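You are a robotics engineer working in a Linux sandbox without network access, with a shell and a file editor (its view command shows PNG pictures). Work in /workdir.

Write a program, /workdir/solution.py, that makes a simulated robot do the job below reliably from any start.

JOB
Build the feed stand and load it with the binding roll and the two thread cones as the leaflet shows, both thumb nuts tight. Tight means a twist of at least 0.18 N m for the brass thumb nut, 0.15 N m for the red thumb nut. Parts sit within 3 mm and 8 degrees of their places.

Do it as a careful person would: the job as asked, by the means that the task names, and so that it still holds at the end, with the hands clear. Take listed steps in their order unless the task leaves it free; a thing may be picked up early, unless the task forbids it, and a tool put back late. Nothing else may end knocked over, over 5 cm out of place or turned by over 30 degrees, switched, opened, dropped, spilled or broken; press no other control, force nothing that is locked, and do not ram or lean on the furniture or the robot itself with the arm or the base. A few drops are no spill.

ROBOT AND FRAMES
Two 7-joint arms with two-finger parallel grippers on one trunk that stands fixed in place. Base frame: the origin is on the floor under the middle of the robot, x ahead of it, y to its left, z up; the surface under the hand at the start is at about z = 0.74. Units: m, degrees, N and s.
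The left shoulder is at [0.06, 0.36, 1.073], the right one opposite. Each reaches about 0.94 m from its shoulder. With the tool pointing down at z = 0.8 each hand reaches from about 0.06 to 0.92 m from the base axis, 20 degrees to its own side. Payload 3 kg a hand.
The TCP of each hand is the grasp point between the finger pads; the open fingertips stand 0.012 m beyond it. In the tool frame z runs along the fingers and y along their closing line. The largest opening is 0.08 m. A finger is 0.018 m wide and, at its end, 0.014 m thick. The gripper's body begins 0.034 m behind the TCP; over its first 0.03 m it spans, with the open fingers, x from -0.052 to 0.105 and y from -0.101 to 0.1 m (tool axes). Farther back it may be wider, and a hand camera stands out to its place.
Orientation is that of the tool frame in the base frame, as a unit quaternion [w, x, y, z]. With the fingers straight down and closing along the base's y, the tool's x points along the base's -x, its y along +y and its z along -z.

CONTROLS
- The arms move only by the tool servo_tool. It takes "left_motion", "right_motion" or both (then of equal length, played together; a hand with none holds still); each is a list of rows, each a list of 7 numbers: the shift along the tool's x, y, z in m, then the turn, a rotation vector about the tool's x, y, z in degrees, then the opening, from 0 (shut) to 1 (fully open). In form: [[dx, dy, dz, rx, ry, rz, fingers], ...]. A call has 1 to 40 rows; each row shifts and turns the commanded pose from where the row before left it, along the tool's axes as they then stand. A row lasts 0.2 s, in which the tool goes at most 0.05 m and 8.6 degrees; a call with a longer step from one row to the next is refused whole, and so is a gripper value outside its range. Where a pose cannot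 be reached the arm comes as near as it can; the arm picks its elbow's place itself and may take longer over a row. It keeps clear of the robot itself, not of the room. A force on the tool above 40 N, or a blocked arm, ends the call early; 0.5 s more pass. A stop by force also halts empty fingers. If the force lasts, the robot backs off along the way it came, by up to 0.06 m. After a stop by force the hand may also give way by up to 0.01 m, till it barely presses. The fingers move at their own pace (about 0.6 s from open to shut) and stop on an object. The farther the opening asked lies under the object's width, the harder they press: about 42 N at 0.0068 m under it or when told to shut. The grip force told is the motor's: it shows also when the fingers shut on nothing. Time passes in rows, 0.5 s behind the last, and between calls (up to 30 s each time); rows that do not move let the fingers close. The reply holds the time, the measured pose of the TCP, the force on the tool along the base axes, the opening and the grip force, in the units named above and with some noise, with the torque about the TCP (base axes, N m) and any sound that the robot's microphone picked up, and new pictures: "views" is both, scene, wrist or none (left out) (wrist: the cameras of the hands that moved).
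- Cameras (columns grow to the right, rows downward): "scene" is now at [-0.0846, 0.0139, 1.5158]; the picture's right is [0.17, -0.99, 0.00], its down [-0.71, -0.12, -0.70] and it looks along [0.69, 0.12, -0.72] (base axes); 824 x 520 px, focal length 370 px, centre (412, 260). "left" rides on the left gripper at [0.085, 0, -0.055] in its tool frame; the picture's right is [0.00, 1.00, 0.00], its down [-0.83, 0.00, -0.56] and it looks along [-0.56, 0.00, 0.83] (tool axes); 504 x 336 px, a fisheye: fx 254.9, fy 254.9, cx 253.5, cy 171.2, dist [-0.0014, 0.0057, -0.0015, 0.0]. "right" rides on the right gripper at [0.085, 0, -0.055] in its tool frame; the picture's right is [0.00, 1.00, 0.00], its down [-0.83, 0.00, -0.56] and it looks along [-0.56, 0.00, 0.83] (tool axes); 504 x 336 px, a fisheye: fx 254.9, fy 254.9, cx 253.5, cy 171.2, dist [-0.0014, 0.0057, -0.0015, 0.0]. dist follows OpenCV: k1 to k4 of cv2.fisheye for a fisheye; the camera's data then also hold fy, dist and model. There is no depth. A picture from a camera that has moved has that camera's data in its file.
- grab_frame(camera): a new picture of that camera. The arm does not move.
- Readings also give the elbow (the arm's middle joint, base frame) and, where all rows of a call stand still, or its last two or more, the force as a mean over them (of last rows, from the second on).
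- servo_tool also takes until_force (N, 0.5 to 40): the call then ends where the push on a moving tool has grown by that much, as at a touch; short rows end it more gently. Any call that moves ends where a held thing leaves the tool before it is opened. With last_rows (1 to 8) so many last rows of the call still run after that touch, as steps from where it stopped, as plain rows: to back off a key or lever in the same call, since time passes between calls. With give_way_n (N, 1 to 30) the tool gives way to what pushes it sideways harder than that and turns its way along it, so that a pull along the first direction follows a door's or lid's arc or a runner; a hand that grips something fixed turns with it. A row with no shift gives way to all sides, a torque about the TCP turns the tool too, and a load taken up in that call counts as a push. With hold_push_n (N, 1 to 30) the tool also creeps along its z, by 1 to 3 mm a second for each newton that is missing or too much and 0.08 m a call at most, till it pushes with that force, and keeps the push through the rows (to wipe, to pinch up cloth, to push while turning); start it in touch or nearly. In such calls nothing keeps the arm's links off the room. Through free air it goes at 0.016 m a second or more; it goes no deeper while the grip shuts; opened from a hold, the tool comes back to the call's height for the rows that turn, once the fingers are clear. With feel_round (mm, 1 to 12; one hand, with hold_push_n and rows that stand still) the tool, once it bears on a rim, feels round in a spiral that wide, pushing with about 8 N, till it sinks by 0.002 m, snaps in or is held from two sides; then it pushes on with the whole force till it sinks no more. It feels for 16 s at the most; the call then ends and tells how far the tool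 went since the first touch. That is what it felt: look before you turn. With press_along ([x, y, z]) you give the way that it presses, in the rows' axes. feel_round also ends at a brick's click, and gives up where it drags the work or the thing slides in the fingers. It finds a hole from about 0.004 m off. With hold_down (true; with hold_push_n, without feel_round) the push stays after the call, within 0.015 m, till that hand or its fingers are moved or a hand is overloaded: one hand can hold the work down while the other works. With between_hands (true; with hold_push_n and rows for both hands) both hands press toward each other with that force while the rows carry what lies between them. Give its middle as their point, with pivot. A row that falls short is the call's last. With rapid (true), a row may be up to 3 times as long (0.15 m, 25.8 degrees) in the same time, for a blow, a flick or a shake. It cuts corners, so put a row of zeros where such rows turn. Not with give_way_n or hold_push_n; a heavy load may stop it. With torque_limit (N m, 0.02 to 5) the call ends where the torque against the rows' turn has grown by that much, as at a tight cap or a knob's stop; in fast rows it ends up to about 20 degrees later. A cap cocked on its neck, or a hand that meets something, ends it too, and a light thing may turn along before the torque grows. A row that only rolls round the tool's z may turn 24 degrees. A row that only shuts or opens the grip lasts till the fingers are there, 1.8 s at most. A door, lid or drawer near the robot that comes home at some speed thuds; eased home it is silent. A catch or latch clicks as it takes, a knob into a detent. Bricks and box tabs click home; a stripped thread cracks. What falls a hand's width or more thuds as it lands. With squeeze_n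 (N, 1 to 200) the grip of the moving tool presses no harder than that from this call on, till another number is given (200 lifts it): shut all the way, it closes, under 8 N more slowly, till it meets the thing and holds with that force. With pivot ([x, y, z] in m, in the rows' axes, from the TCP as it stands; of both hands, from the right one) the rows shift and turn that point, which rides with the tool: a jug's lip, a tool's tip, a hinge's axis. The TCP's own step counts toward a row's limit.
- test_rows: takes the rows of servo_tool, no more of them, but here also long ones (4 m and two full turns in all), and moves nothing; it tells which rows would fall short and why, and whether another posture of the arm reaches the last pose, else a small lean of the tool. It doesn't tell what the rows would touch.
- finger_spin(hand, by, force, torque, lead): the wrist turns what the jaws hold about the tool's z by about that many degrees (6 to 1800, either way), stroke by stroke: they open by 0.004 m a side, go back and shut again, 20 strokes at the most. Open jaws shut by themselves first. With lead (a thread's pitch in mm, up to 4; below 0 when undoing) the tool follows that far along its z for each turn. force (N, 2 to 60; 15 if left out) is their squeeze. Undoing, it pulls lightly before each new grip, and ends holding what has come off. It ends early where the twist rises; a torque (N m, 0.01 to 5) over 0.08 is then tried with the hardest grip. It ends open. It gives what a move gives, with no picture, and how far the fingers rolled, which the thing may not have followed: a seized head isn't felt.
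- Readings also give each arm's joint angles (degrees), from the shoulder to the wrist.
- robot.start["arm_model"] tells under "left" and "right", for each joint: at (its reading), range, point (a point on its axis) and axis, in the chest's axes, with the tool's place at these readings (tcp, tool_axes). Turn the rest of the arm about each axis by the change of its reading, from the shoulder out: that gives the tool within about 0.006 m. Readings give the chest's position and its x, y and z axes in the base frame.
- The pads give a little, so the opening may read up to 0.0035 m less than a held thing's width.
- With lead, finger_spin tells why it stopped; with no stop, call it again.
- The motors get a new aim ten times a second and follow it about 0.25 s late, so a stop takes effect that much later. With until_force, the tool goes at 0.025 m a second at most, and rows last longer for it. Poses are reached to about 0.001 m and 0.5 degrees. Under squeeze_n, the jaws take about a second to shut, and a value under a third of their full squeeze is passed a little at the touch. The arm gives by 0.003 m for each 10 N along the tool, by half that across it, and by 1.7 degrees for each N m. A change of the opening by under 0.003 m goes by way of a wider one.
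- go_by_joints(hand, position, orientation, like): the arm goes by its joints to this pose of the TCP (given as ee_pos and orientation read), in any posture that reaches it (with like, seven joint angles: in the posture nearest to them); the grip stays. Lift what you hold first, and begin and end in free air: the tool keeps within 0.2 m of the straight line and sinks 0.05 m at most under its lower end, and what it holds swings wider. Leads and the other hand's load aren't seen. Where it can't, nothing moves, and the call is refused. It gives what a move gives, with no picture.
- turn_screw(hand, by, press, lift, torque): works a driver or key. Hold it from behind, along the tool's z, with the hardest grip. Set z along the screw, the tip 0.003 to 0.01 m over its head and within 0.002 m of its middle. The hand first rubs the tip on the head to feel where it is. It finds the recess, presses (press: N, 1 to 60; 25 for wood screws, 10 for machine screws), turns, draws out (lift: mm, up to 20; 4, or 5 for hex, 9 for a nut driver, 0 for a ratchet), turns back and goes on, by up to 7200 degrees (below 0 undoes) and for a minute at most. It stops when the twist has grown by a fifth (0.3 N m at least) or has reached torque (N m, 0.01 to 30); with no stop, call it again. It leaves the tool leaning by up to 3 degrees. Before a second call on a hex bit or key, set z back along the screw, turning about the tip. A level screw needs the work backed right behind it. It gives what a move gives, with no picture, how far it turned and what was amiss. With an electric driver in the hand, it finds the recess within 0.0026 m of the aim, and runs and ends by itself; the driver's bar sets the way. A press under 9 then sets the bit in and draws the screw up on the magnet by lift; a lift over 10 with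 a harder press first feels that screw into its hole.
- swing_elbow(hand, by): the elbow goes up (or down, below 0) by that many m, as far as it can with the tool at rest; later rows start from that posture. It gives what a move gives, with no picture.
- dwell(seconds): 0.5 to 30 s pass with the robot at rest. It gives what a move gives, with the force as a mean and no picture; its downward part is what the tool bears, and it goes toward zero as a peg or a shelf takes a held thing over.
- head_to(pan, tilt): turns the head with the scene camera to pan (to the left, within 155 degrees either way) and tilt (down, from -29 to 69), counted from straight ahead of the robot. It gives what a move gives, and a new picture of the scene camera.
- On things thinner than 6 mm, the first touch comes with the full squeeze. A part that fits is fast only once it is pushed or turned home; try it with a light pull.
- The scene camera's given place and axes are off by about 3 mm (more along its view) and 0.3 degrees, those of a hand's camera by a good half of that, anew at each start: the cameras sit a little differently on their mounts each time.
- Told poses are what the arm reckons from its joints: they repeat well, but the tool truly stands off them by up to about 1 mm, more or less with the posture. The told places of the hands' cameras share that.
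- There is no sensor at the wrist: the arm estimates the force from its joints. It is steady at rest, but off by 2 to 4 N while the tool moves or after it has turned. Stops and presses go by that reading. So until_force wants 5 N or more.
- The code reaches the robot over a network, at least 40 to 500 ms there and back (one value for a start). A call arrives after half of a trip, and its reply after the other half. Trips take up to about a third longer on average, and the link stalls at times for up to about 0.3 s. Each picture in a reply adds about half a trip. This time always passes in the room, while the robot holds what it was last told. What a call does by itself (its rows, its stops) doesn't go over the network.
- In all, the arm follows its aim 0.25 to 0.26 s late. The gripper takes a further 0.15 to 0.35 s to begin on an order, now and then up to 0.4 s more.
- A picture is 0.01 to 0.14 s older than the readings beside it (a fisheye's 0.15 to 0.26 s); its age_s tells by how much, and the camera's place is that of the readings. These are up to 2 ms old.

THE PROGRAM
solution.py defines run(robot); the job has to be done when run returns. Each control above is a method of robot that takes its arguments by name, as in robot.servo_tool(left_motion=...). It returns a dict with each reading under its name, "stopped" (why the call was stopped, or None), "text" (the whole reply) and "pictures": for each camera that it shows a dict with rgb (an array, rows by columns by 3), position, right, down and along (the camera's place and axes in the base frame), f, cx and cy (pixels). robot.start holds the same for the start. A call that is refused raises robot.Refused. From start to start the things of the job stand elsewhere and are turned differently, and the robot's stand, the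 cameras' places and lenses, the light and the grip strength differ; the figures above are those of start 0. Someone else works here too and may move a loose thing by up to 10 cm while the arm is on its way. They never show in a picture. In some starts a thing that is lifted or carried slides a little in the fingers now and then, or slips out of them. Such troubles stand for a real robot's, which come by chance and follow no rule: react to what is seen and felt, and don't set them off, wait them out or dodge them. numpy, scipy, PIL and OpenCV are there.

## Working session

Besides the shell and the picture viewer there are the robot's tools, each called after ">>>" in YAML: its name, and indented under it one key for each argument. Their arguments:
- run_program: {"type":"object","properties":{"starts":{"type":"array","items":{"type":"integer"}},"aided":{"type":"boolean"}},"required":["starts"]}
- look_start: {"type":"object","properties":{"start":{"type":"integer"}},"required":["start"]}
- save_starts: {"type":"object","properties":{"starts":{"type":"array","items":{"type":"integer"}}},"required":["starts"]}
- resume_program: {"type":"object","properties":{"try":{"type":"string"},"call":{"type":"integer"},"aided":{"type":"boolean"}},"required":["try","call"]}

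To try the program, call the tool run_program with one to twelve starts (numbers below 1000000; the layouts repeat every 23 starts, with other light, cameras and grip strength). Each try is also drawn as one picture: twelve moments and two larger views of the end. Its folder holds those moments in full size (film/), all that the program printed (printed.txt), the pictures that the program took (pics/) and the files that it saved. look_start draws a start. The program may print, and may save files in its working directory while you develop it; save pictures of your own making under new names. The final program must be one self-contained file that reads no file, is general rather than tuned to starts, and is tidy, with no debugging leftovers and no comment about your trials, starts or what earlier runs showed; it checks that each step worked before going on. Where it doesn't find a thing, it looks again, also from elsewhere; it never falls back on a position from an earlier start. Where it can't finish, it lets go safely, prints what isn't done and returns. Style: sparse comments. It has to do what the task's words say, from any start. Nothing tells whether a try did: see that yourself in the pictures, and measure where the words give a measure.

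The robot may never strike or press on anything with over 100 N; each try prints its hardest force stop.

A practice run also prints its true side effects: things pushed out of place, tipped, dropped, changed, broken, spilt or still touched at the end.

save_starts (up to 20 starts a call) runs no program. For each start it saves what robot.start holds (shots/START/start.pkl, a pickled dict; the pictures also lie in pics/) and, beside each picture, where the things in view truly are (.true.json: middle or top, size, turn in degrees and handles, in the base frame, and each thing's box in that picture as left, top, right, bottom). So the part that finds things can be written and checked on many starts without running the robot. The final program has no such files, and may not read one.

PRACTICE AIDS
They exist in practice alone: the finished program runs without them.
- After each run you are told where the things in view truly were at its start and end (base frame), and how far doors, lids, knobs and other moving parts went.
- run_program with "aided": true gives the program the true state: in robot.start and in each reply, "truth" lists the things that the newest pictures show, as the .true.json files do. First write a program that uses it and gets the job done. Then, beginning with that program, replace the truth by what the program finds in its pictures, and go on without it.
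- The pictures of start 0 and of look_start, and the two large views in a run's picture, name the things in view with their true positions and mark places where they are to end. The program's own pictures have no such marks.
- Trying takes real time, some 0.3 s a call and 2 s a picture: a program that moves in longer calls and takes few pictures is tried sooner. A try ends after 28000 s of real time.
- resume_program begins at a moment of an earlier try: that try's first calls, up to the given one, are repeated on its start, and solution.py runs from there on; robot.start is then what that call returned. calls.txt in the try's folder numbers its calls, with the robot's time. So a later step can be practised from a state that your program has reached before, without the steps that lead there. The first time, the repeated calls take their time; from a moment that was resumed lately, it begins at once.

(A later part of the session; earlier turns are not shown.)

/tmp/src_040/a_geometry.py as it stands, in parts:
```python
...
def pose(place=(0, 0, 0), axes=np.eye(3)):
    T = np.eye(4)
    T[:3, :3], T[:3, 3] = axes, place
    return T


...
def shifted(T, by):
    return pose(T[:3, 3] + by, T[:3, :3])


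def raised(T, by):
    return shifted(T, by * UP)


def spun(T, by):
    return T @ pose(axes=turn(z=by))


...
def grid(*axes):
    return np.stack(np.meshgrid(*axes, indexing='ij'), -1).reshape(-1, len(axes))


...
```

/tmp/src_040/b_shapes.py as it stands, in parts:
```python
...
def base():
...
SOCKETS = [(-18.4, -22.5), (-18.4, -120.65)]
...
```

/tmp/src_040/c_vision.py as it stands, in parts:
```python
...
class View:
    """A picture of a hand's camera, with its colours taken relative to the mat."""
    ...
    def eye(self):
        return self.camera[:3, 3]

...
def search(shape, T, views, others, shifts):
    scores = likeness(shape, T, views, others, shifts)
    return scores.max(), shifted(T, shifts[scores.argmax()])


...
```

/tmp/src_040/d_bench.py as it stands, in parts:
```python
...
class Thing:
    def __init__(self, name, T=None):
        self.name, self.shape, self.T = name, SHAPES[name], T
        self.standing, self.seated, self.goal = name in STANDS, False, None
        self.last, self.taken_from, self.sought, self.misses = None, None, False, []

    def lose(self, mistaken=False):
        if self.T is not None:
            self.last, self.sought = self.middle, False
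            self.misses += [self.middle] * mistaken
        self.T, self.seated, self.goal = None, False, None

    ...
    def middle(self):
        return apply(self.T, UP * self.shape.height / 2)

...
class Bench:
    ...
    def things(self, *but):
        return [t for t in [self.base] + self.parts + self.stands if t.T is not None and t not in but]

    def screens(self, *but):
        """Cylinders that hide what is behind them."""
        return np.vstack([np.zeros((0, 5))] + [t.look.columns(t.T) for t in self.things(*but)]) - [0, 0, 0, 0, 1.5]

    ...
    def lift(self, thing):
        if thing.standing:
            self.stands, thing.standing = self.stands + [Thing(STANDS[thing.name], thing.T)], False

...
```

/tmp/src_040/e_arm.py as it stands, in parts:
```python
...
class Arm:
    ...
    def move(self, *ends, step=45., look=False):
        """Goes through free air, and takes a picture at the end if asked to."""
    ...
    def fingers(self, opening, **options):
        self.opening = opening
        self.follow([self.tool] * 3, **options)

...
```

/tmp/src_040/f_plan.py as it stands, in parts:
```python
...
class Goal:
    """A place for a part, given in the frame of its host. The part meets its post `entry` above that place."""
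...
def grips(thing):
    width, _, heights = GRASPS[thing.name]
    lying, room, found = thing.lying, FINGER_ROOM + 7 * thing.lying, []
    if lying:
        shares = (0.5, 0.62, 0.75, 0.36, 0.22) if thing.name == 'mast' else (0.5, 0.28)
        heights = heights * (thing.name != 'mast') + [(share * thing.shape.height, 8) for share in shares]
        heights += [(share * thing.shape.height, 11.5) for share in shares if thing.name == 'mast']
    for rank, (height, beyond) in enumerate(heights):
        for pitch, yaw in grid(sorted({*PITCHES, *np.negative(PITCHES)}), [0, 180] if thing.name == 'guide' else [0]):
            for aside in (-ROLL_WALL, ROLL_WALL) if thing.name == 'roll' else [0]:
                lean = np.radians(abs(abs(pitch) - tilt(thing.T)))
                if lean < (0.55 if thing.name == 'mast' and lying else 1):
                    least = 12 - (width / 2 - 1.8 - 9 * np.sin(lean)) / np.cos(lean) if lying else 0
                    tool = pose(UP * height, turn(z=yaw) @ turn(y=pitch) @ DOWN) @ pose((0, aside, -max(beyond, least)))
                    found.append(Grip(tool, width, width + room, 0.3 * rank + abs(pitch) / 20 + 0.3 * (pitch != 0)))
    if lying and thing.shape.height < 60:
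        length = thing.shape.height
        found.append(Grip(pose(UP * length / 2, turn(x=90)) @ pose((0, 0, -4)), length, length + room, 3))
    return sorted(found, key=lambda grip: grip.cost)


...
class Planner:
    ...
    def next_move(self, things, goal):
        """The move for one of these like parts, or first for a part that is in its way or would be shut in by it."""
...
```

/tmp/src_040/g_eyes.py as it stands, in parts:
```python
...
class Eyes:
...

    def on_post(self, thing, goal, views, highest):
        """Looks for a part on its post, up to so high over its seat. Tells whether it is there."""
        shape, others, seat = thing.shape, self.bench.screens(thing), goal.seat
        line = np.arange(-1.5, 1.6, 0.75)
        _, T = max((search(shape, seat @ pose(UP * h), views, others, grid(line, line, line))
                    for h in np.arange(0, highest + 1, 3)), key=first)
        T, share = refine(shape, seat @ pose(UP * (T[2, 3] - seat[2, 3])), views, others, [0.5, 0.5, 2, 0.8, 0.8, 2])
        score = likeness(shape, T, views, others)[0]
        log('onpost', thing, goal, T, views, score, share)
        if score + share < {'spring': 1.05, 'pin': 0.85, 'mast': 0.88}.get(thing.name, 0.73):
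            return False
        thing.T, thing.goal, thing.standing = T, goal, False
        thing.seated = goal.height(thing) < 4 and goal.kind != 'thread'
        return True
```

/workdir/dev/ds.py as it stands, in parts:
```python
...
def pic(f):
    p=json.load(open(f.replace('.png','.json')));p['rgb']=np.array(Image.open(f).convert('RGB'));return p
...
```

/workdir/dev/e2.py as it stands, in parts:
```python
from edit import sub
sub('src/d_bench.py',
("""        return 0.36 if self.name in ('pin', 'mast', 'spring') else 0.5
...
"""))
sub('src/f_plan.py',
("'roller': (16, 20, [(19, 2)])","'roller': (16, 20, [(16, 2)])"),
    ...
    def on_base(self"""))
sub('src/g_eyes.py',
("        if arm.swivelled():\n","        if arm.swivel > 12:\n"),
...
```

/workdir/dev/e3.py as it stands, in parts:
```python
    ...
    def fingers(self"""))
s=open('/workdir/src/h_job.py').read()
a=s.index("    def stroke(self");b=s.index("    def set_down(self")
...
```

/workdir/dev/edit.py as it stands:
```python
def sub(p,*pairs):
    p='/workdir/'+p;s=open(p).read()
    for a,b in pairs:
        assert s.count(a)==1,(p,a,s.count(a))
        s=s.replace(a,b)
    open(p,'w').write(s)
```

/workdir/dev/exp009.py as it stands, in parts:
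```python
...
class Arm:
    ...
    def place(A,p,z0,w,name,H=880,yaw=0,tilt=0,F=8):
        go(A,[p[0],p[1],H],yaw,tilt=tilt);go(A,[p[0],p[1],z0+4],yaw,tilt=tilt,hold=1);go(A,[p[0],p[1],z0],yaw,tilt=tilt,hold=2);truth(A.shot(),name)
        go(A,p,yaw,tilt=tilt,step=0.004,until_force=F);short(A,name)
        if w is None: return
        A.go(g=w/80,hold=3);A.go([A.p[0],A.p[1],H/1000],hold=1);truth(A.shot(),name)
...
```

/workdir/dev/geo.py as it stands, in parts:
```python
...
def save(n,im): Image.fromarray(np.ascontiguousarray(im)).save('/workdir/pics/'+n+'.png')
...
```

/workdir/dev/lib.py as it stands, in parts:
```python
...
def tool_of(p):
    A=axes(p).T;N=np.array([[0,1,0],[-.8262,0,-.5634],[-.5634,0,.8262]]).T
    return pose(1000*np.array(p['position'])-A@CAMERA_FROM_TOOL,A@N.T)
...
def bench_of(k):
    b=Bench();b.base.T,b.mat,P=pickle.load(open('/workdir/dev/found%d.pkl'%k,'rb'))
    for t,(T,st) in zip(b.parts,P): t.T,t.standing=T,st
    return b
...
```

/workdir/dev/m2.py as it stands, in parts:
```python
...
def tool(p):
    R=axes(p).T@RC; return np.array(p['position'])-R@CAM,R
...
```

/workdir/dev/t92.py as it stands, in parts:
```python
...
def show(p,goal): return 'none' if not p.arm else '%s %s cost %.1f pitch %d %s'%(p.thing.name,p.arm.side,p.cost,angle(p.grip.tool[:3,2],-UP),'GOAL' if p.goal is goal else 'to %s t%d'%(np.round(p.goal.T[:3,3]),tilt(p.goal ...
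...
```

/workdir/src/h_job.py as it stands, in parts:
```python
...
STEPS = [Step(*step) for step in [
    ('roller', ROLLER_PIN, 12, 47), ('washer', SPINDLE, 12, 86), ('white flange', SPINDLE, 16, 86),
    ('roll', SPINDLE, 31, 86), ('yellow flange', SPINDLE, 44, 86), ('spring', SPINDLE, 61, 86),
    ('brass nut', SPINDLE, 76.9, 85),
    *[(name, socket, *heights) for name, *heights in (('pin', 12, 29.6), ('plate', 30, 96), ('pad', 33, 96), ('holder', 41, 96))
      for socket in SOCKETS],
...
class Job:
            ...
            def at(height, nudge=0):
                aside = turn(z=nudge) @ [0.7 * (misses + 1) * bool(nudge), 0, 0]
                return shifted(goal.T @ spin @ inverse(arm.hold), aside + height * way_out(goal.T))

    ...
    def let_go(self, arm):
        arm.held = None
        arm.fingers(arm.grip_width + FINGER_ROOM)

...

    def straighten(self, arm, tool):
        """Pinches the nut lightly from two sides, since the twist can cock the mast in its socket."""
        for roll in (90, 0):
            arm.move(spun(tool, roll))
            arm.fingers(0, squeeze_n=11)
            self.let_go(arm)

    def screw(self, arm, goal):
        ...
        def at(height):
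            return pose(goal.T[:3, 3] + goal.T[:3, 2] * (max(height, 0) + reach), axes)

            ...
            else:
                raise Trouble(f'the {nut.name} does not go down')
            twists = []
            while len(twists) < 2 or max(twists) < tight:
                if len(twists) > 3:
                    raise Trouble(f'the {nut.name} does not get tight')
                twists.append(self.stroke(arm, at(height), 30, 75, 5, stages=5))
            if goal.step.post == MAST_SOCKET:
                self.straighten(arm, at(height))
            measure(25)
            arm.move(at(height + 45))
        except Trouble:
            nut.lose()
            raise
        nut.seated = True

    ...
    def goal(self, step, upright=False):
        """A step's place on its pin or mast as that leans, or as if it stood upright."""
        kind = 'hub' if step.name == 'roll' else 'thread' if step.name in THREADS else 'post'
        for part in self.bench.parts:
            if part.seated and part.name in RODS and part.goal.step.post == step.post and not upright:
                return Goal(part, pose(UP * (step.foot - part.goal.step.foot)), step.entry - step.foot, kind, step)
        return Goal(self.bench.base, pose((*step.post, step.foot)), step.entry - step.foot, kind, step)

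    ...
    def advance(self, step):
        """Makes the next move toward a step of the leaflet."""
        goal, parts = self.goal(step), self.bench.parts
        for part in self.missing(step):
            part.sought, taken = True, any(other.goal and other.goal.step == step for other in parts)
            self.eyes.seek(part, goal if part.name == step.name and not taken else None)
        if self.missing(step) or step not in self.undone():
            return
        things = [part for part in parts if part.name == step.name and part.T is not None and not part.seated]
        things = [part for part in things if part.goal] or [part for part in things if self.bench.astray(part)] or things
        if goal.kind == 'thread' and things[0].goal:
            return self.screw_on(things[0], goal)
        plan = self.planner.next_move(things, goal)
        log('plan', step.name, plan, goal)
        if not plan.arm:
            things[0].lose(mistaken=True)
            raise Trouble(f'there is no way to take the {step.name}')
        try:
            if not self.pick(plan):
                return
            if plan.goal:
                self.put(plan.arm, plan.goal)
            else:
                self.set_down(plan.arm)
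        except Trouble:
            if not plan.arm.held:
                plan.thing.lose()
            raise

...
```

```bash
cd /workdir; python - <<'EOF'
import sys; sys.path.insert(0,'dev')
from edit import sub
sub('src/d_bench.py',("""        self.last, self.taken_from, self.sought, self.misses = None, None, False, []
""","""        self.last, self.taken_from, self.sought, self.misses = None, None, False, []
        self.cramped = 0  # times that no grip had room
"""))
sub('src/f_plan.py',("FINGER_ROOM + 7 * thing.lying, []","FINGER_ROOM + 7 * thing.lying - min(3 * thing.cramped, 5.5), []"))
sub('src/g_eyes.py',("""    def on_post(self""","""    def offset(self, thing, goal, views):
        \"\"\"How far a part on its post lies to the side of its place.\"\"\"
        line = np.arange(-5, 5.1, 0.5)
        _, T = search(thing.shape, goal.T, views, self.bench.screens(thing), grid(line, line, [0]))
        return (T - goal.T)[:3, 3]

    def on_post(self"""))
sub('src/h_job.py',('''    def straighten(self, arm, tool):
        """Pinches the nut lightly from two sides, since the twist can cock the mast in its socket."""
        for roll in (90, 0):
            arm.move(spun(tool, roll))
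            arm.fingers(0, squeeze_n=11)
            self.let_go(arm)
''','''    def straighten(self, arm, nut, goal, tool):
        """Pinches the nut lightly from two sides and presses it down, since the twist can cock the mast in its socket."""
        aside = np.zeros(3)
        for _ in range(3):
            for roll in (90, 0):
                arm.move(shifted(spun(tool, roll), -0.4 * aside))
                arm.fingers(0, squeeze_n=11)
                arm.move(raised(arm.tool, -1.5))
                self.let_go(arm)
            aside = self.eyes.offset(nut, goal, [arm.move(raised(tool, 25), look=True)])
            if np.linalg.norm(aside) < 1.8:
                return
'''),("self.straighten(arm, at(height))","self.straighten(arm, nut, goal, at(height))"),
("""            things[0].lose(mistaken=True)
""","""            things[0].cramped += 1
            things[0].lose(mistaken=True)
"""))
EOF
python build.py final; python dev/unused.py | head -5; cd dev; cat > t119.py <<'EOF'
from t92 import *
job=Job(Fake);job.bench=b=bench_of(4);P=job.planner;P.bench=b
h=max([p for p in b.parts if p.name=='holder'],key=lambda p:p.middle[0])
for p in b.parts:
    if p is not h and p.name not in('mast','guide','red nut','red cone','black cone'): b.lift(p);p.T=None
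T0=h.T.copy();goal=Goal(b.base,pose((*SOCKETS[1],41)),55,'post')
for dy,c in ((2,0),(2,1),(3.5,1),(3.5,2)):
    h.T=shifted(T0,[0,dy,0]);h.cramped=c;print(dy,c,show(P.next_move([h],goal),goal),flush=True)
EOF
cat > t120.py <<'EOF'
from lib import *
for s in (132,136,130,128,127,125):
    fs=sorted([f for f in glob.glob('/workdir/runs/040_start%d/pics/*.png'%s) if 'scene' not in f],key=num);col=None
    for f in [fs[4],fs[-1]]:
        p=pic(f);v=View(p,tool_of(p),36,np.eye(4),col);col=v.mat_colour
    job=Job(Fake);b=job.bench;n=[p for p in b.parts if p.name=='red nut'][0];b.base.T=pose((694,10 if s==125 else 60,752));g=job.goal(STEPS[-1],upright=True)
    print(s,v.tool[:3,3].round(1),g.T[:3,3],job.eyes.offset(n,g,[v]))
EOF
(OMP_NUM_THREADS=1 timeout 50 python t119.py | head) & (OMP_NUM_THREADS=1 timeout 50 python t120.py 2>&1| head); wait
```

```text
1920 lines
long lines []
132 [739.4 -10.5 978.3] [739.85 -11.35 936.2 ] [-3.   2.5  0. ]
136 [740.9 -10.3 976.5] [739.85 -11.35 936.2 ] [-1.5  1.5  0. ]
130 [740.3 -11.2 978.7] [739.85 -11.35 936.2 ] [ 0.5 -0.5  0. ]
128 [739.7  -9.9 977.4] [739.85 -11.35 936.2 ] [ 0.5 -1.   0. ]
127 [739.6 -11.3 981.4] [739.85 -11.35 936.2 ] [2.  1.5 0. ]
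125 [740.6 -58.7 977.7] [739.85 -61.35 936.2 ] [2. 2. 0.]
2 0 none
2 1 holder right cost 7.4 pitch 39 GOAL
3.5 1 none
3.5 2 holder right cost 7.6 pitch 39 GOAL
```

```bash
cd /workdir && cp solution.py /tmp/solution_041.py && python -m py_compile solution.py && wc -l solution.py && diff /tmp/solution_040.py solution.py | head -120
```

```text
1919 solution.py
607a608
>         self.cramped = 0  # times that no grip had room
1131c1132
<     lying, room, found = thing.lying, FINGER_ROOM + 7 * thing.lying, []
---
>     lying, room, found = thing.lying, FINGER_ROOM + 7 * thing.lying - min(3 * thing.cramped, 5.5), []
1599a1601,1606
>     def offset(self, thing, goal, views):
>         """How far a part on its post lies to the side of its place."""
>         line = np.arange(-5, 5.1, 0.5)
>         _, T = search(thing.shape, goal.T, views, self.bench.screens(thing), grid(line, line, [0]))
>         return (T - goal.T)[:3, 3]
> 
1747,1752c1754,1765
<     def straighten(self, arm, tool):
<         """Pinches the nut lightly from two sides, since the twist can cock the mast in its socket."""
<         for roll in (90, 0):
<             arm.move(spun(tool, roll))
<             arm.fingers(0, squeeze_n=11)
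<             self.let_go(arm)
---
>     def straighten(self, arm, nut, goal, tool):
>         """Pinches the nut lightly from two sides and presses it down, since the twist can cock the mast in its socket."""
>         aside = np.zeros(3)
>         for _ in range(3):
>             for roll in (90, 0):
>                 arm.move(shifted(spun(tool, roll), -0.4 * aside))
>                 arm.fingers(0, squeeze_n=11)
>                 arm.move(raised(arm.tool, -1.5))
>                 self.let_go(arm)
>             aside = self.eyes.offset(nut, goal, [arm.move(raised(tool, 25), look=True)])
>             if np.linalg.norm(aside) < 1.8:
>                 return
1786c1799
<                 self.straighten(arm, at(height))
---
>                 self.straighten(arm, nut, goal, at(height))
1866a1880
>             things[0].cramped += 1
```

>>> run_program:
  starts: [119,142,155,137,116,120]
  aided: false

```text
start 119: the program ran to its end; ended at 1161 s after 505 calls; force stops 0; side effects: none; picture: runs/041_start119/film.png
truly, at the start (base frame, m): red felt washer middle [0.72, 0.342, 0.763], turned -90.0 degrees; white reel flange middle [0.8, 0.472, 0.759], turned -90.0 degrees; small binding roll middle [0.82, 0.348, 0.764], turned -90.0 degrees; yellow reel flange middle [0.63, 0.522, 0.76], turned 142.0 degrees; brake spring middle [0.653, 0.372, 0.769], turned -90.0 degrees; green guide roller middle [0.593, 0.345, 0.776], turned -90.0 degrees; spool pin middle [0.593, -0.105, 0.794], turned -90.0 degrees; spool plate middle [0.835, -0.118, 0.765], turned -90.0 degrees; orange foam pad middle [0.747, -0.118, 0.765], turned -90.0 degrees; cone holder middle [0.928, -0.145, 0.76], turned 105.0 degrees; small black thread cone middle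 [0.661, -0.359, 0.785], turned 105.0 degrees; spool pin middle [0.593, -0.157, 0.794], turned -90.0 degrees; spool plate middle [0.835, -0.206, 0.765], turned -90.0 degrees; orange foam pad middle [0.747, -0.206, 0.765], turned -90.0 degrees; cone holder middle [0.563, -0.209, 0.772], turned 61.0 degrees; small red thread cone middle [0.761, -0.359, 0.785], turned 80.0 degrees
truly, at the end (base frame, m): white reel flange middle [0.693, 0.21, 0.775], turned 150.0 degrees; small binding roll middle [0.693, 0.209, 0.783], turned 140.0 degrees; yellow reel flange middle [0.694, 0.21, 0.804], turned 143.0 degrees; brake spring middle [0.693, 0.21, 0.821], turned 160.0 degrees; green guide roller middle [0.639, 0.14, 0.779], turned -100.0 degrees; spool plate middle [0.677, -0.01, 0.786], turned 51.0 degrees; orange foam pad middle [0.676, 0.089, 0.789], turned 3.0 degrees; cone holder middle [0.677, -0.01, 0.813], turned 28.0 degrees; small black thread cone middle [0.676, 0.088, 0.838], turned 124.0 degrees; spool pin middle [0.677, -0.01, 0.806], turned -90.0 degrees; spool plate middle [0.676, 0.088, 0.786], turned 30.0 degrees; orange foam pad middle [0.677, -0.01, 0.789], turned -69.0 degrees; small red thread cone middle [0.676, -0.011, 0.838], turned 80.0 degrees; square mast middle [0.741, 0.039, 0.854], turned -92.0 degrees; thread guide arm middle [0.71, 0.04, 0.925], turned -92.0 degrees; brass thumb nut middle [0.694, 0.21, 0.836], turned 103.0 degrees
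Trying again: there is no way to take the holder.
The feed stand is built and loaded, and both thumb nuts are tight.

start 142: the program ran to its end; ended at 956 s after 384 calls; force stops 0; side effects: none; picture: runs/041_start142/film.png
truly, at the start (base frame, m): red felt washer middle [0.72, 0.342, 0.763], turned -90.0 degrees; white reel flange middle [0.8, 0.472, 0.759], turned -90.0 degrees; small binding roll middle [0.82, 0.348, 0.764], turned -90.0 degrees; yellow reel flange middle [0.63, 0.522, 0.76], turned 142.0 degrees; brake spring middle [0.653, 0.372, 0.769], turned -90.0 degrees; green guide roller middle [0.593, 0.345, 0.776], turned -90.0 degrees; spool pin middle [0.593, -0.105, 0.794], turned -90.0 degrees; spool plate middle [0.835, -0.118, 0.765], turned -90.0 degrees; orange foam pad middle [0.747, -0.118, 0.765], turned -90.0 degrees; cone holder middle [0.928, -0.145, 0.76], turned 105.0 degrees; small black thread cone middle [0.661, -0.359, 0.785], turned 105.0 degrees; spool pin middle [0.593, -0.157, 0.794], turned -90.0 degrees; spool plate middle [0.835, -0.206, 0.765], turned -90.0 degrees; orange foam pad middle [0.747, -0.206, 0.765], turned -90.0 degrees; cone holder middle [0.563, -0.209, 0.772], turned 61.0 degrees; small red thread cone middle [0.761, -0.359, 0.785], turned 80.0 degrees
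truly, at the end (base frame, m): white reel flange middle [0.692, 0.211, 0.775], turned -100.0 degrees; small binding roll middle [0.692, 0.211, 0.783], turned -107.0 degrees; yellow reel flange middle [0.692, 0.211, 0.804], turned 144.0 degrees; brake spring middle [0.692, 0.21, 0.821], turned -110.0 degrees; green guide roller middle [0.637, 0.141, 0.779], turned -60.0 degrees; spool pin middle [0.676, 0.089, 0.806], turned -89.0 degrees; spool plate middle [0.676, -0.01, 0.786], turned 40.0 degrees; orange foam pad middle [0.675, 0.088, 0.789], turned 0.0 degrees; cone holder middle [0.984, -0.164, 0.76], turned 105.0 degrees; small black thread cone middle [0.661, -0.359, 0.785], turned 105.0 degrees; spool pin middle [0.676, -0.009, 0.806], turned -90.0 degrees; spool plate middle [0.675, 0.089, 0.786], turned 10.0 degrees; orange foam pad middle [0.676, -0.009, 0.789], turned -9.0 degrees; cone holder middle [0.676, 0.089, 0.813], turned -119.0 degrees; small red thread cone middle [0.761, -0.359, 0.785], turned 80.0 degrees; square mast middle [0.845, -0.288, 0.842], turned -90.0 degrees
Trying again: the fingers missed the holder.
Trying again: there is no way to take the holder.
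Trying again: there is no way to take the holder.
Trying again: there is no way to take the holder.
Trying again: there is no way to take the holder.
Trying again: there is no way to take the holder.
Stopped: the holder could not be fitted. Not fitted: holder, black cone, red cone, mast, guide, red nut.

start 155: the program ran to its end; ended at 1142 s after 507 calls; force stops 0; side effects: none; picture: runs/041_start155/film.png
truly, at the start (base frame, m): red felt washer middle [0.72, 0.292, 0.763], turned -90.0 degrees; white reel flange middle [0.836, 0.506, 0.758], turned 150.0 degrees; small binding roll middle [0.82, 0.298, 0.764], turned -90.0 degrees; yellow reel flange middle [0.653, 0.422, 0.76], turned -90.0 degrees; brake spring middle [0.653, 0.322, 0.769], turned -90.0 degrees; green guide roller middle [0.593, 0.295, 0.776], turned -90.0 degrees; spool pin middle [0.593, -0.155, 0.794], turned -90.0 degrees; spool plate middle [0.835, -0.168, 0.765], turned -90.0 degrees; orange foam pad middle [0.747, -0.168, 0.765], turned -90.0 degrees; cone holder middle [0.677, -0.266, 0.772], turned -7.0 degrees; small black thread cone middle [0.922, -0.301, 0.785], turned 53.0 degrees; spool pin middle [0.593, -0.207, 0.794], turned -90.0 degrees; spool plate middle [0.835, -0.256, 0.765], turned -90.0 degrees; orange foam pad middle [0.747, -0.256, 0.765], turned -90.0 degrees; cone holder middle [0.61, -0.352, 0.772], turned 7.0 degrees; small red thread cone middle [0.781, -0.424, 0.785], turned 131.0 degrees
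truly, at the end (base frame, m): white reel flange middle [0.694, 0.16, 0.775], turned -81.0 degrees; small binding roll middle [0.693, 0.16, 0.783], turned -88.0 degrees; yellow reel flange middle [0.694, 0.16, 0.804], turned -89.0 degrees; brake spring middle [0.694, 0.161, 0.821], turned 150.0 degrees; green guide roller middle [0.638, 0.09, 0.779], turned 170.0 degrees; spool plate middle [0.677, -0.06, 0.786], turned 50.0 degrees; orange foam pad middle [0.676, 0.039, 0.789], turned 0.0 degrees; small black thread cone middle [0.676, 0.038, 0.838], turned 153.0 degrees; spool plate middle [0.676, 0.038, 0.786], turned 20.0 degrees; orange foam pad middle [0.677, -0.06, 0.789], turned -30.0 degrees; small red thread cone middle [0.676, -0.061, 0.838], turned 132.0 degrees; square mast middle [0.741, -0.011, 0.854], turned -92.0 degrees; thread guide arm middle [0.71, -0.009, 0.925], turned -93.0 degrees; brass thumb nut middle [0.694, 0.16, 0.836], turned -82.0 degrees; red thumb nut middle [0.741, -0.01, 0.944], turned 47.0 degrees; door lever middle [0.389, 0.616, 1.021], turned to -0.0 degrees (shut 0.0, open 40.0)
truly, parts that move: door lever turns from 0 (shut) to 40 (open) degrees: -0 at the start, -0 to -0 on the way, -0 at the end
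The feed stand is built and loaded, and both thumb nuts are tight.

start 137: the program ran to its end; ended at 1159 s after 521 calls; force stops 0; side effects: none; picture: runs/041_start137/film.png
truly, at the start (base frame, m): red felt washer middle [0.72, 0.292, 0.763], turned -90.0 degrees; white reel flange middle [0.873, 0.48, 0.759], turned 106.0 degrees; small binding roll middle [0.82, 0.298, 0.764], turned -90.0 degrees; yellow reel flange middle [0.631, 0.488, 0.76], turned 108.0 degrees; brake spring middle [0.653, 0.322, 0.769], turned -90.0 degrees; green guide roller middle [0.593, 0.295, 0.776], turned -90.0 degrees; spool pin middle [0.593, -0.155, 0.794], turned -90.0 degrees; spool plate middle [0.835, -0.168, 0.765], turned -90.0 degrees; orange foam pad middle [0.747, -0.168, 0.765], turned -90.0 degrees; cone holder middle [0.574, 0.055, 0.772], turned -172.0 degrees; small black thread cone middle [0.563, -0.306, 0.797], turned -19.0 degrees; spool pin middle [0.593, -0.207, 0.794], turned -90.0 degrees; spool plate middle [0.835, -0.256, 0.765], turned -90.0 degrees; orange foam pad middle [0.747, -0.256, 0.765], turned -90.0 degrees; cone holder middle [0.935, -0.345, 0.76], turned -108.0 degrees; small red thread cone middle [0.672, -0.406, 0.785], turned -54.0 degrees
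truly, at the end (base frame, m): white reel flange middle [0.694, 0.16, 0.775], turned -63.0 degrees; small binding roll middle [0.694, 0.16, 0.783], turned 179.0 degrees; yellow reel flange middle [0.694, 0.16, 0.804], turned 48.0 degrees; brake spring middle [0.695, 0.161, 0.821], turned -70.0 degrees; green guide roller middle [0.639, 0.091, 0.779], turned -80.0 degrees; spool plate middle [0.677, -0.06, 0.786], turned 59.0 degrees; orange foam pad middle [0.676, 0.039, 0.789], turned 0.0 degrees; small black thread cone middle [0.676, 0.037, 0.838], turned -1.0 degrees; spool plate middle [0.676, 0.038, 0.786], turned -80.0 degrees; orange foam pad middle [0.677, -0.059, 0.789], turned -50.0 degrees; small red thread cone middle [0.677, -0.06, 0.838], turned -54.0 degrees; square mast middle [0.741, -0.01, 0.854], turned -92.0 degrees; thread guide arm middle [0.71, -0.009, 0.925], turned -92.0 degrees; brass thumb nut middle [0.694, 0.161, 0.836], turned 70.0 degrees; red thumb nut middle [0.74, -0.01, 0.944], turned 158.0 degrees; door lever middle [0.389, 0.616, 1.021], turned to -0.0 degrees (shut 0.0, open 40.0)
truly, parts that move: door lever turns from 0 (shut) to 40 (open) degrees: -0 at the start, -0 to -0 on the way, -0 at the end
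The feed stand is built and loaded, and both thumb nuts are tight.

start 116: the program ran to its end; ended at 1080 s after 489 calls; force stops 0; side effects: none; picture: runs/041_start116/film.png
truly, at the start (base frame, m): red felt washer middle [0.72, 0.292, 0.763], turned -90.0 degrees; white reel flange middle [0.79, 0.485, 0.759], turned 2.0 degrees; small binding roll middle [0.82, 0.298, 0.764], turned -90.0 degrees; yellow reel flange middle [0.638, 0.502, 0.76], turned -101.0 degrees; brake spring middle [0.653, 0.322, 0.769], turned -90.0 degrees; green guide roller middle [0.593, 0.295, 0.776], turned -90.0 degrees; spool pin middle [0.593, -0.155, 0.794], turned -90.0 degrees; spool plate middle [0.835, -0.168, 0.765], turned -90.0 degrees; orange foam pad middle [0.747, -0.168, 0.765], turned -90.0 degrees; cone holder middle [0.555, 0.027, 0.772], turned 144.0 degrees; small black thread cone middle [0.777, -0.366, 0.797], turned 75.0 degrees; spool pin middle [0.593, -0.207, 0.794], turned -90.0 degrees; spool plate middle [0.835, -0.256, 0.765], turned -90.0 degrees; orange foam pad middle [0.747, -0.256, 0.765], turned -90.0 degrees; cone holder middle [0.648, -0.335, 0.772], turned 135.0 degrees; small red thread cone middle [0.655, -0.42, 0.785], turned 126.0 degrees
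truly, at the end (base frame, m): white reel flange middle [0.693, 0.16, 0.775], turned -77.0 degrees; small binding roll middle [0.693, 0.159, 0.783], turned 120.0 degrees; yellow reel flange middle [0.694, 0.161, 0.804], turned -39.0 degrees; brake spring middle [0.693, 0.161, 0.821], turned 161.0 degrees; green guide roller middle [0.638, 0.09, 0.779], turned -100.0 degrees; spool plate middle [0.677, -0.059, 0.786], turned -11.0 degrees; orange foam pad middle [0.677, 0.039, 0.789], turned 1.0 degrees; small black thread cone middle [0.677, 0.038, 0.838], turned 76.0 degrees; spool pin middle [0.676, -0.059, 0.806], turned -95.0 degrees; spool plate middle [0.676, 0.039, 0.786], turned 160.0 degrees; orange foam pad middle [0.676, -0.059, 0.789], turned -21.0 degrees; cone holder middle [0.676, -0.059, 0.813], turned 84.0 degrees; small red thread cone middle [0.677, -0.061, 0.838], turned 126.0 degrees; square mast middle [0.74, -0.01, 0.854], turned -92.0 degrees; thread guide arm middle [0.71, -0.009, 0.925], turned -92.0 degrees; brass thumb nut middle [0.694, 0.161, 0.836], turned 34.0 degrees
The feed stand is built and loaded, and both thumb nuts are tight.

start 120: the program ran to its end; ended at 1312 s after 492 calls; force stops 0; side effects: none; picture: runs/041_start120/film.png
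truly, at the start (base frame, m): red felt washer middle [0.72, 0.292, 0.763], turned -90.0 degrees; white reel flange middle [0.804, 0.483, 0.759], turned 92.0 degrees; small binding roll middle [0.875, 0.341, 0.764], turned 8.0 degrees; yellow reel flange middle [0.601, 0.445, 0.76], turned -132.0 degrees; brake spring middle [0.653, 0.322, 0.769], turned -90.0 degrees; green guide roller middle [0.593, 0.295, 0.776], turned -90.0 degrees; spool pin middle [0.593, -0.155, 0.794], turned -90.0 degrees; spool plate middle [0.835, -0.168, 0.765], turned -90.0 degrees; orange foam pad middle [0.747, -0.168, 0.765], turned -90.0 degrees; cone holder middle [0.567, -0.264, 0.772], turned -157.0 degrees; small black thread cone middle [0.698, -0.357, 0.797], turned -143.0 degrees; spool pin middle [0.593, -0.207, 0.794], turned -90.0 degrees; spool plate middle [0.835, -0.256, 0.765], turned -90.0 degrees; orange foam pad middle [0.747, -0.256, 0.765], turned -90.0 degrees; cone holder middle [0.644, -0.158, 0.772], turned 37.0 degrees; small red thread cone middle [0.79, -0.368, 0.797], turned -110.0 degrees
truly, at the end (base frame, m): white reel flange middle [0.693, 0.16, 0.775], turned 73.0 degrees; small binding roll middle [0.692, 0.16, 0.783], turned -50.0 degrees; yellow reel flange middle [0.693, 0.16, 0.804], turned -132.0 degrees; brake spring middle [0.693, 0.16, 0.821], turned -131.0 degrees; green guide roller middle [0.638, 0.09, 0.779], turned -170.0 degrees; spool plate middle [0.677, -0.06, 0.786], turned 30.0 degrees; orange foam pad middle [0.677, 0.039, 0.789], turned 0.0 degrees; small black thread cone middle [0.677, 0.039, 0.838], turned -142.0 degrees; spool plate middle [0.676, 0.038, 0.786], turned -99.0 degrees; orange foam pad middle [0.677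, -0.06, 0.789], turned -50.0 degrees; small red thread cone middle [0.677, -0.06, 0.838], turned 180.0 degrees; square mast middle [0.741, -0.011, 0.854], turned -90.0 degrees; thread guide arm middle [0.71, -0.01, 0.925], turned -90.0 degrees; brass thumb nut middle [0.693, 0.16, 0.836], turned 140.0 degrees; red thumb nut middle [0.741, -0.011, 0.944], turned -174.0 degrees; door lever middle [0.389, 0.616, 1.021], turned to -0.0 degrees (shut 0.0, open 40.0)
truly, parts that move: door lever turns from 0 (shut) to 40 (open) degrees: -0 at the start, -0 to -0 on the way, -0 at the end
The feed stand is built and loaded, and both thumb nuts are tight.
```

```bash
cd /workdir && cmp solution.py /tmp/solution_041.py && for s in 119 142 155 137 116 120; do echo "== $s"; cat runs/041_start$s/printed.txt | head -10; stat -c '%y' runs/041_start$s/film.png; done; stat -c '%y %n' runs/040_start*/film.png | sort | head -14
```

```text
== 119
Trying again: there is no way to take the holder.
The feed stand is built and loaded, and both thumb nuts are tight.
1970-01-01 00:00:00.000000000 +0000
== 142
Trying again: the fingers missed the holder.
Trying again: there is no way to take the holder.
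Trying again: there is no way to take the holder.
Trying again: there is no way to take the holder.
Trying again: there is no way to take the holder.
Trying again: there is no way to take the holder.
Stopped: the holder could not be fitted. Not fitted: holder, black cone, red cone, mast, guide, red nut.
1970-01-01 00:00:00.000000000 +0000
== 155
The feed stand is built and loaded, and both thumb nuts are tight.
1970-01-01 00:00:00.000000000 +0000
== 137
The feed stand is built and loaded, and both thumb nuts are tight.
1970-01-01 00:00:00.000000000 +0000
== 116
The feed stand is built and loaded, and both thumb nuts are tight.
1970-01-01 00:00:00.000000000 +0000
== 120
The feed stand is built and loaded, and both thumb nuts are tight.
1970-01-01 00:00:00.000000000 +0000
1970-01-01 00:00:00.000000000 +0000 runs/040_start111/film.png
1970-01-01 00:00:00.000000000 +0000 runs/040_start115/film.png
1970-01-01 00:00:00.000000000 +0000 runs/040_start118/film.png
1970-01-01 00:00:00.000000000 +0000 runs/040_start119/film.png
1970-01-01 00:00:00.000000000 +0000 runs/040_start122/film.png
1970-01-01 00:00:00.000000000 +0000 runs/040_start125/film.png
1970-01-01 00:00:00.000000000 +0000 runs/040_start127/film.png
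1970-01-01 00:00:00.000000000 +0000 runs/040_start128/film.png
1970-01-01 00:00:00.000000000 +0000 runs/040_start130/film.png
1970-01-01 00:00:00.000000000 +0000 runs/040_start132/film.png
1970-01-01 00:00:00.000000000 +0000 runs/040_start134/film.png
1970-01-01 00:00:00.000000000 +0000 runs/040_start136/film.png
```

View /workdir/runs/041_start142/film.png

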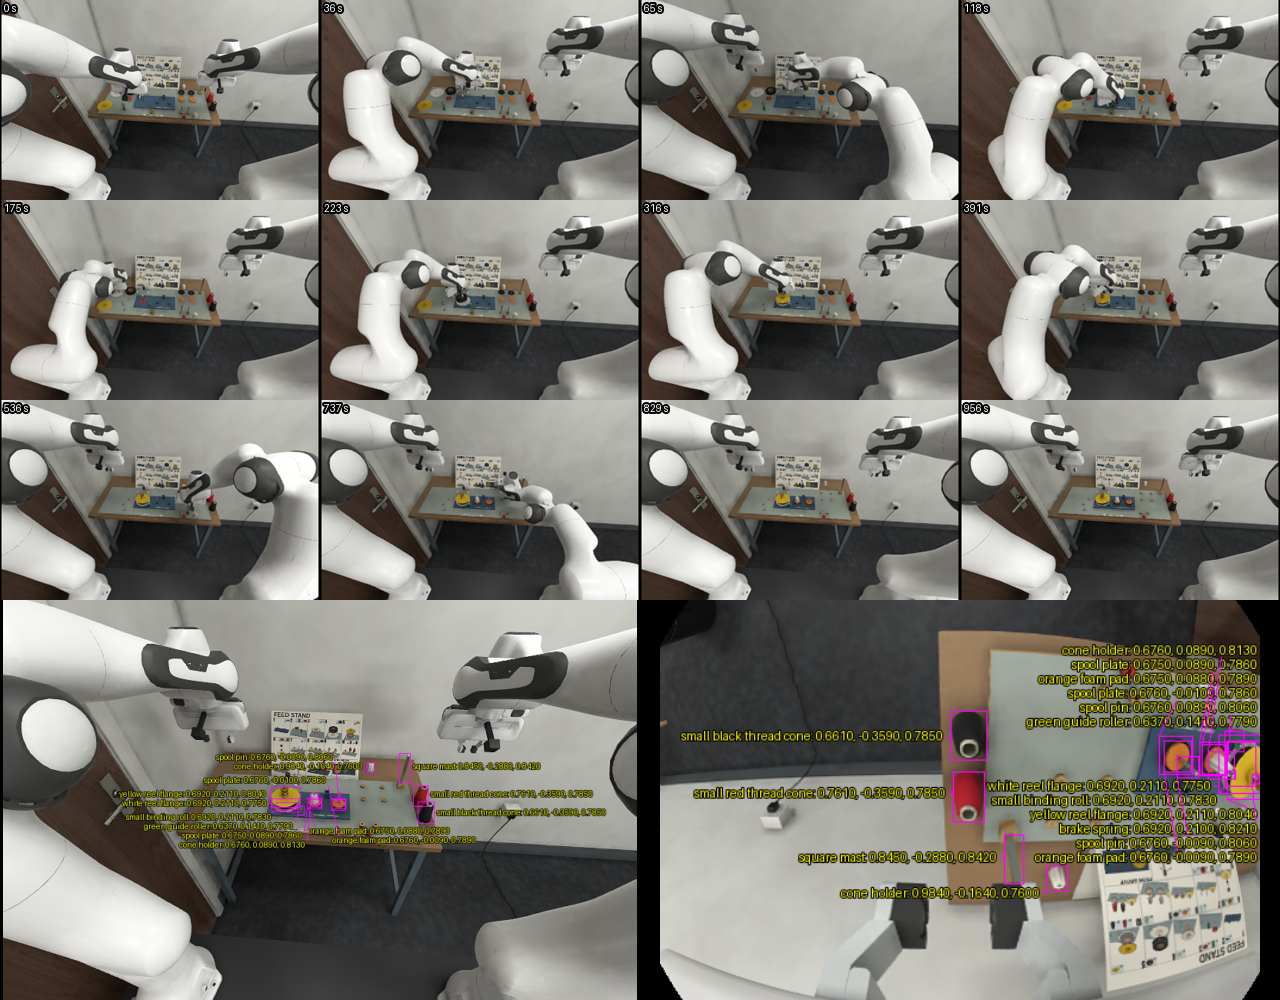

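```bash
cd /workdir && for s in 116 119; do ls runs/041_start$s/pics/*.png | tail -6; done; python - <<'E'
import glob
from PIL import Image
out=Image.new('RGB',(1512,672))
for r,s in enumerate((116,119)):
    fs=[f for f in sorted(glob.glob(f'runs/041_start{s}/pics/*.png')) if 'scene' not in f][-3:]
    for c,f in enumerate(fs):
        out.paste(Image.open(f).convert('RGB').resize((504,336)),(504*c,336*r))
out.save('/tmp/end_check.png')
E
tail -5 runs/041_start116/calls.txt | cut -c1-200
```

```text
runs/041_start116/pics/475_left.png
runs/041_start116/pics/487_left.png
runs/041_start116/pics/498_left.png
runs/041_start116/pics/510_left.png
runs/041_start116/pics/538_left.png
runs/041_start116/pics/539_left.png
runs/041_start119/pics/495_left.png
runs/041_start119/pics/506_left.png
runs/041_start119/pics/518_left.png
runs/041_start119/pics/529_left.png
runs/041_start119/pics/557_left.png
runs/041_start119/pics/558_left.png
485 1073.3 s servo_tool
486 1074.7 s servo_tool
487 1075.8 s servo_tool
488 1079.1 s servo_tool
489 1080.5 s servo_tool
```

View /tmp/end_check.png

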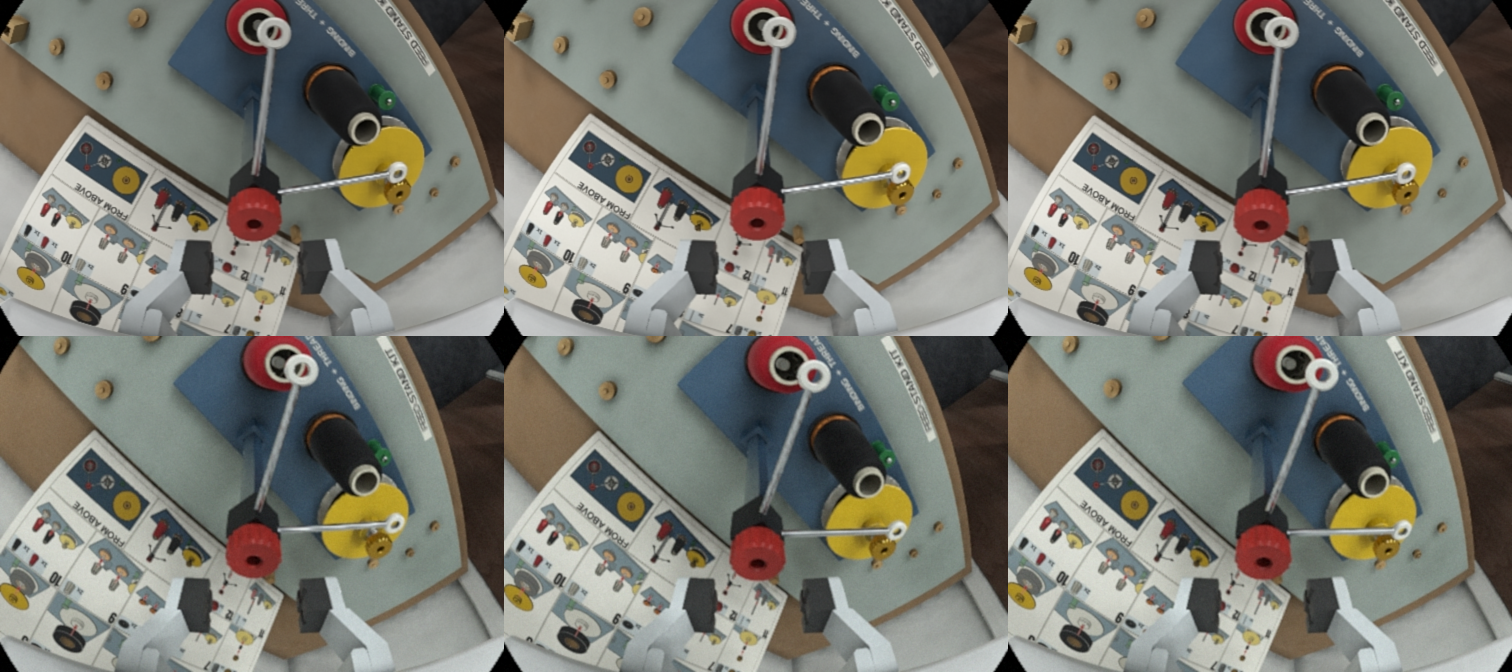

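```bash
cd /workdir && for s in 127 128 130 132 136; do echo "== $s"; head -6 runs/040_start$s/printed.txt; done; cmp solution.py /tmp/solution_041.py && echo same; grep -nE "open\(|truth|pickle|imwrite|\.save\(" solution.py | head
```

```text
== 127
Trying again: the spring slipped out of the fingers.
Trying again: the brass nut slipped out of the fingers.
The feed stand is built and loaded, and both thumb nuts are tight.
== 128
The feed stand is built and loaded, and both thumb nuts are tight.
== 130
Trying again: the holder slipped out of the fingers.
Trying again: the mast slipped out of the fingers.
The feed stand is built and loaded, and both thumb nuts are tight.
== 132
Trying again: the brass nut slipped out of the fingers.
The feed stand is built and loaded, and both thumb nuts are tight.
== 136
Trying again: the pad slipped out of the fingers.
The feed stand is built and loaded, and both thumb nuts are tight.
same
```

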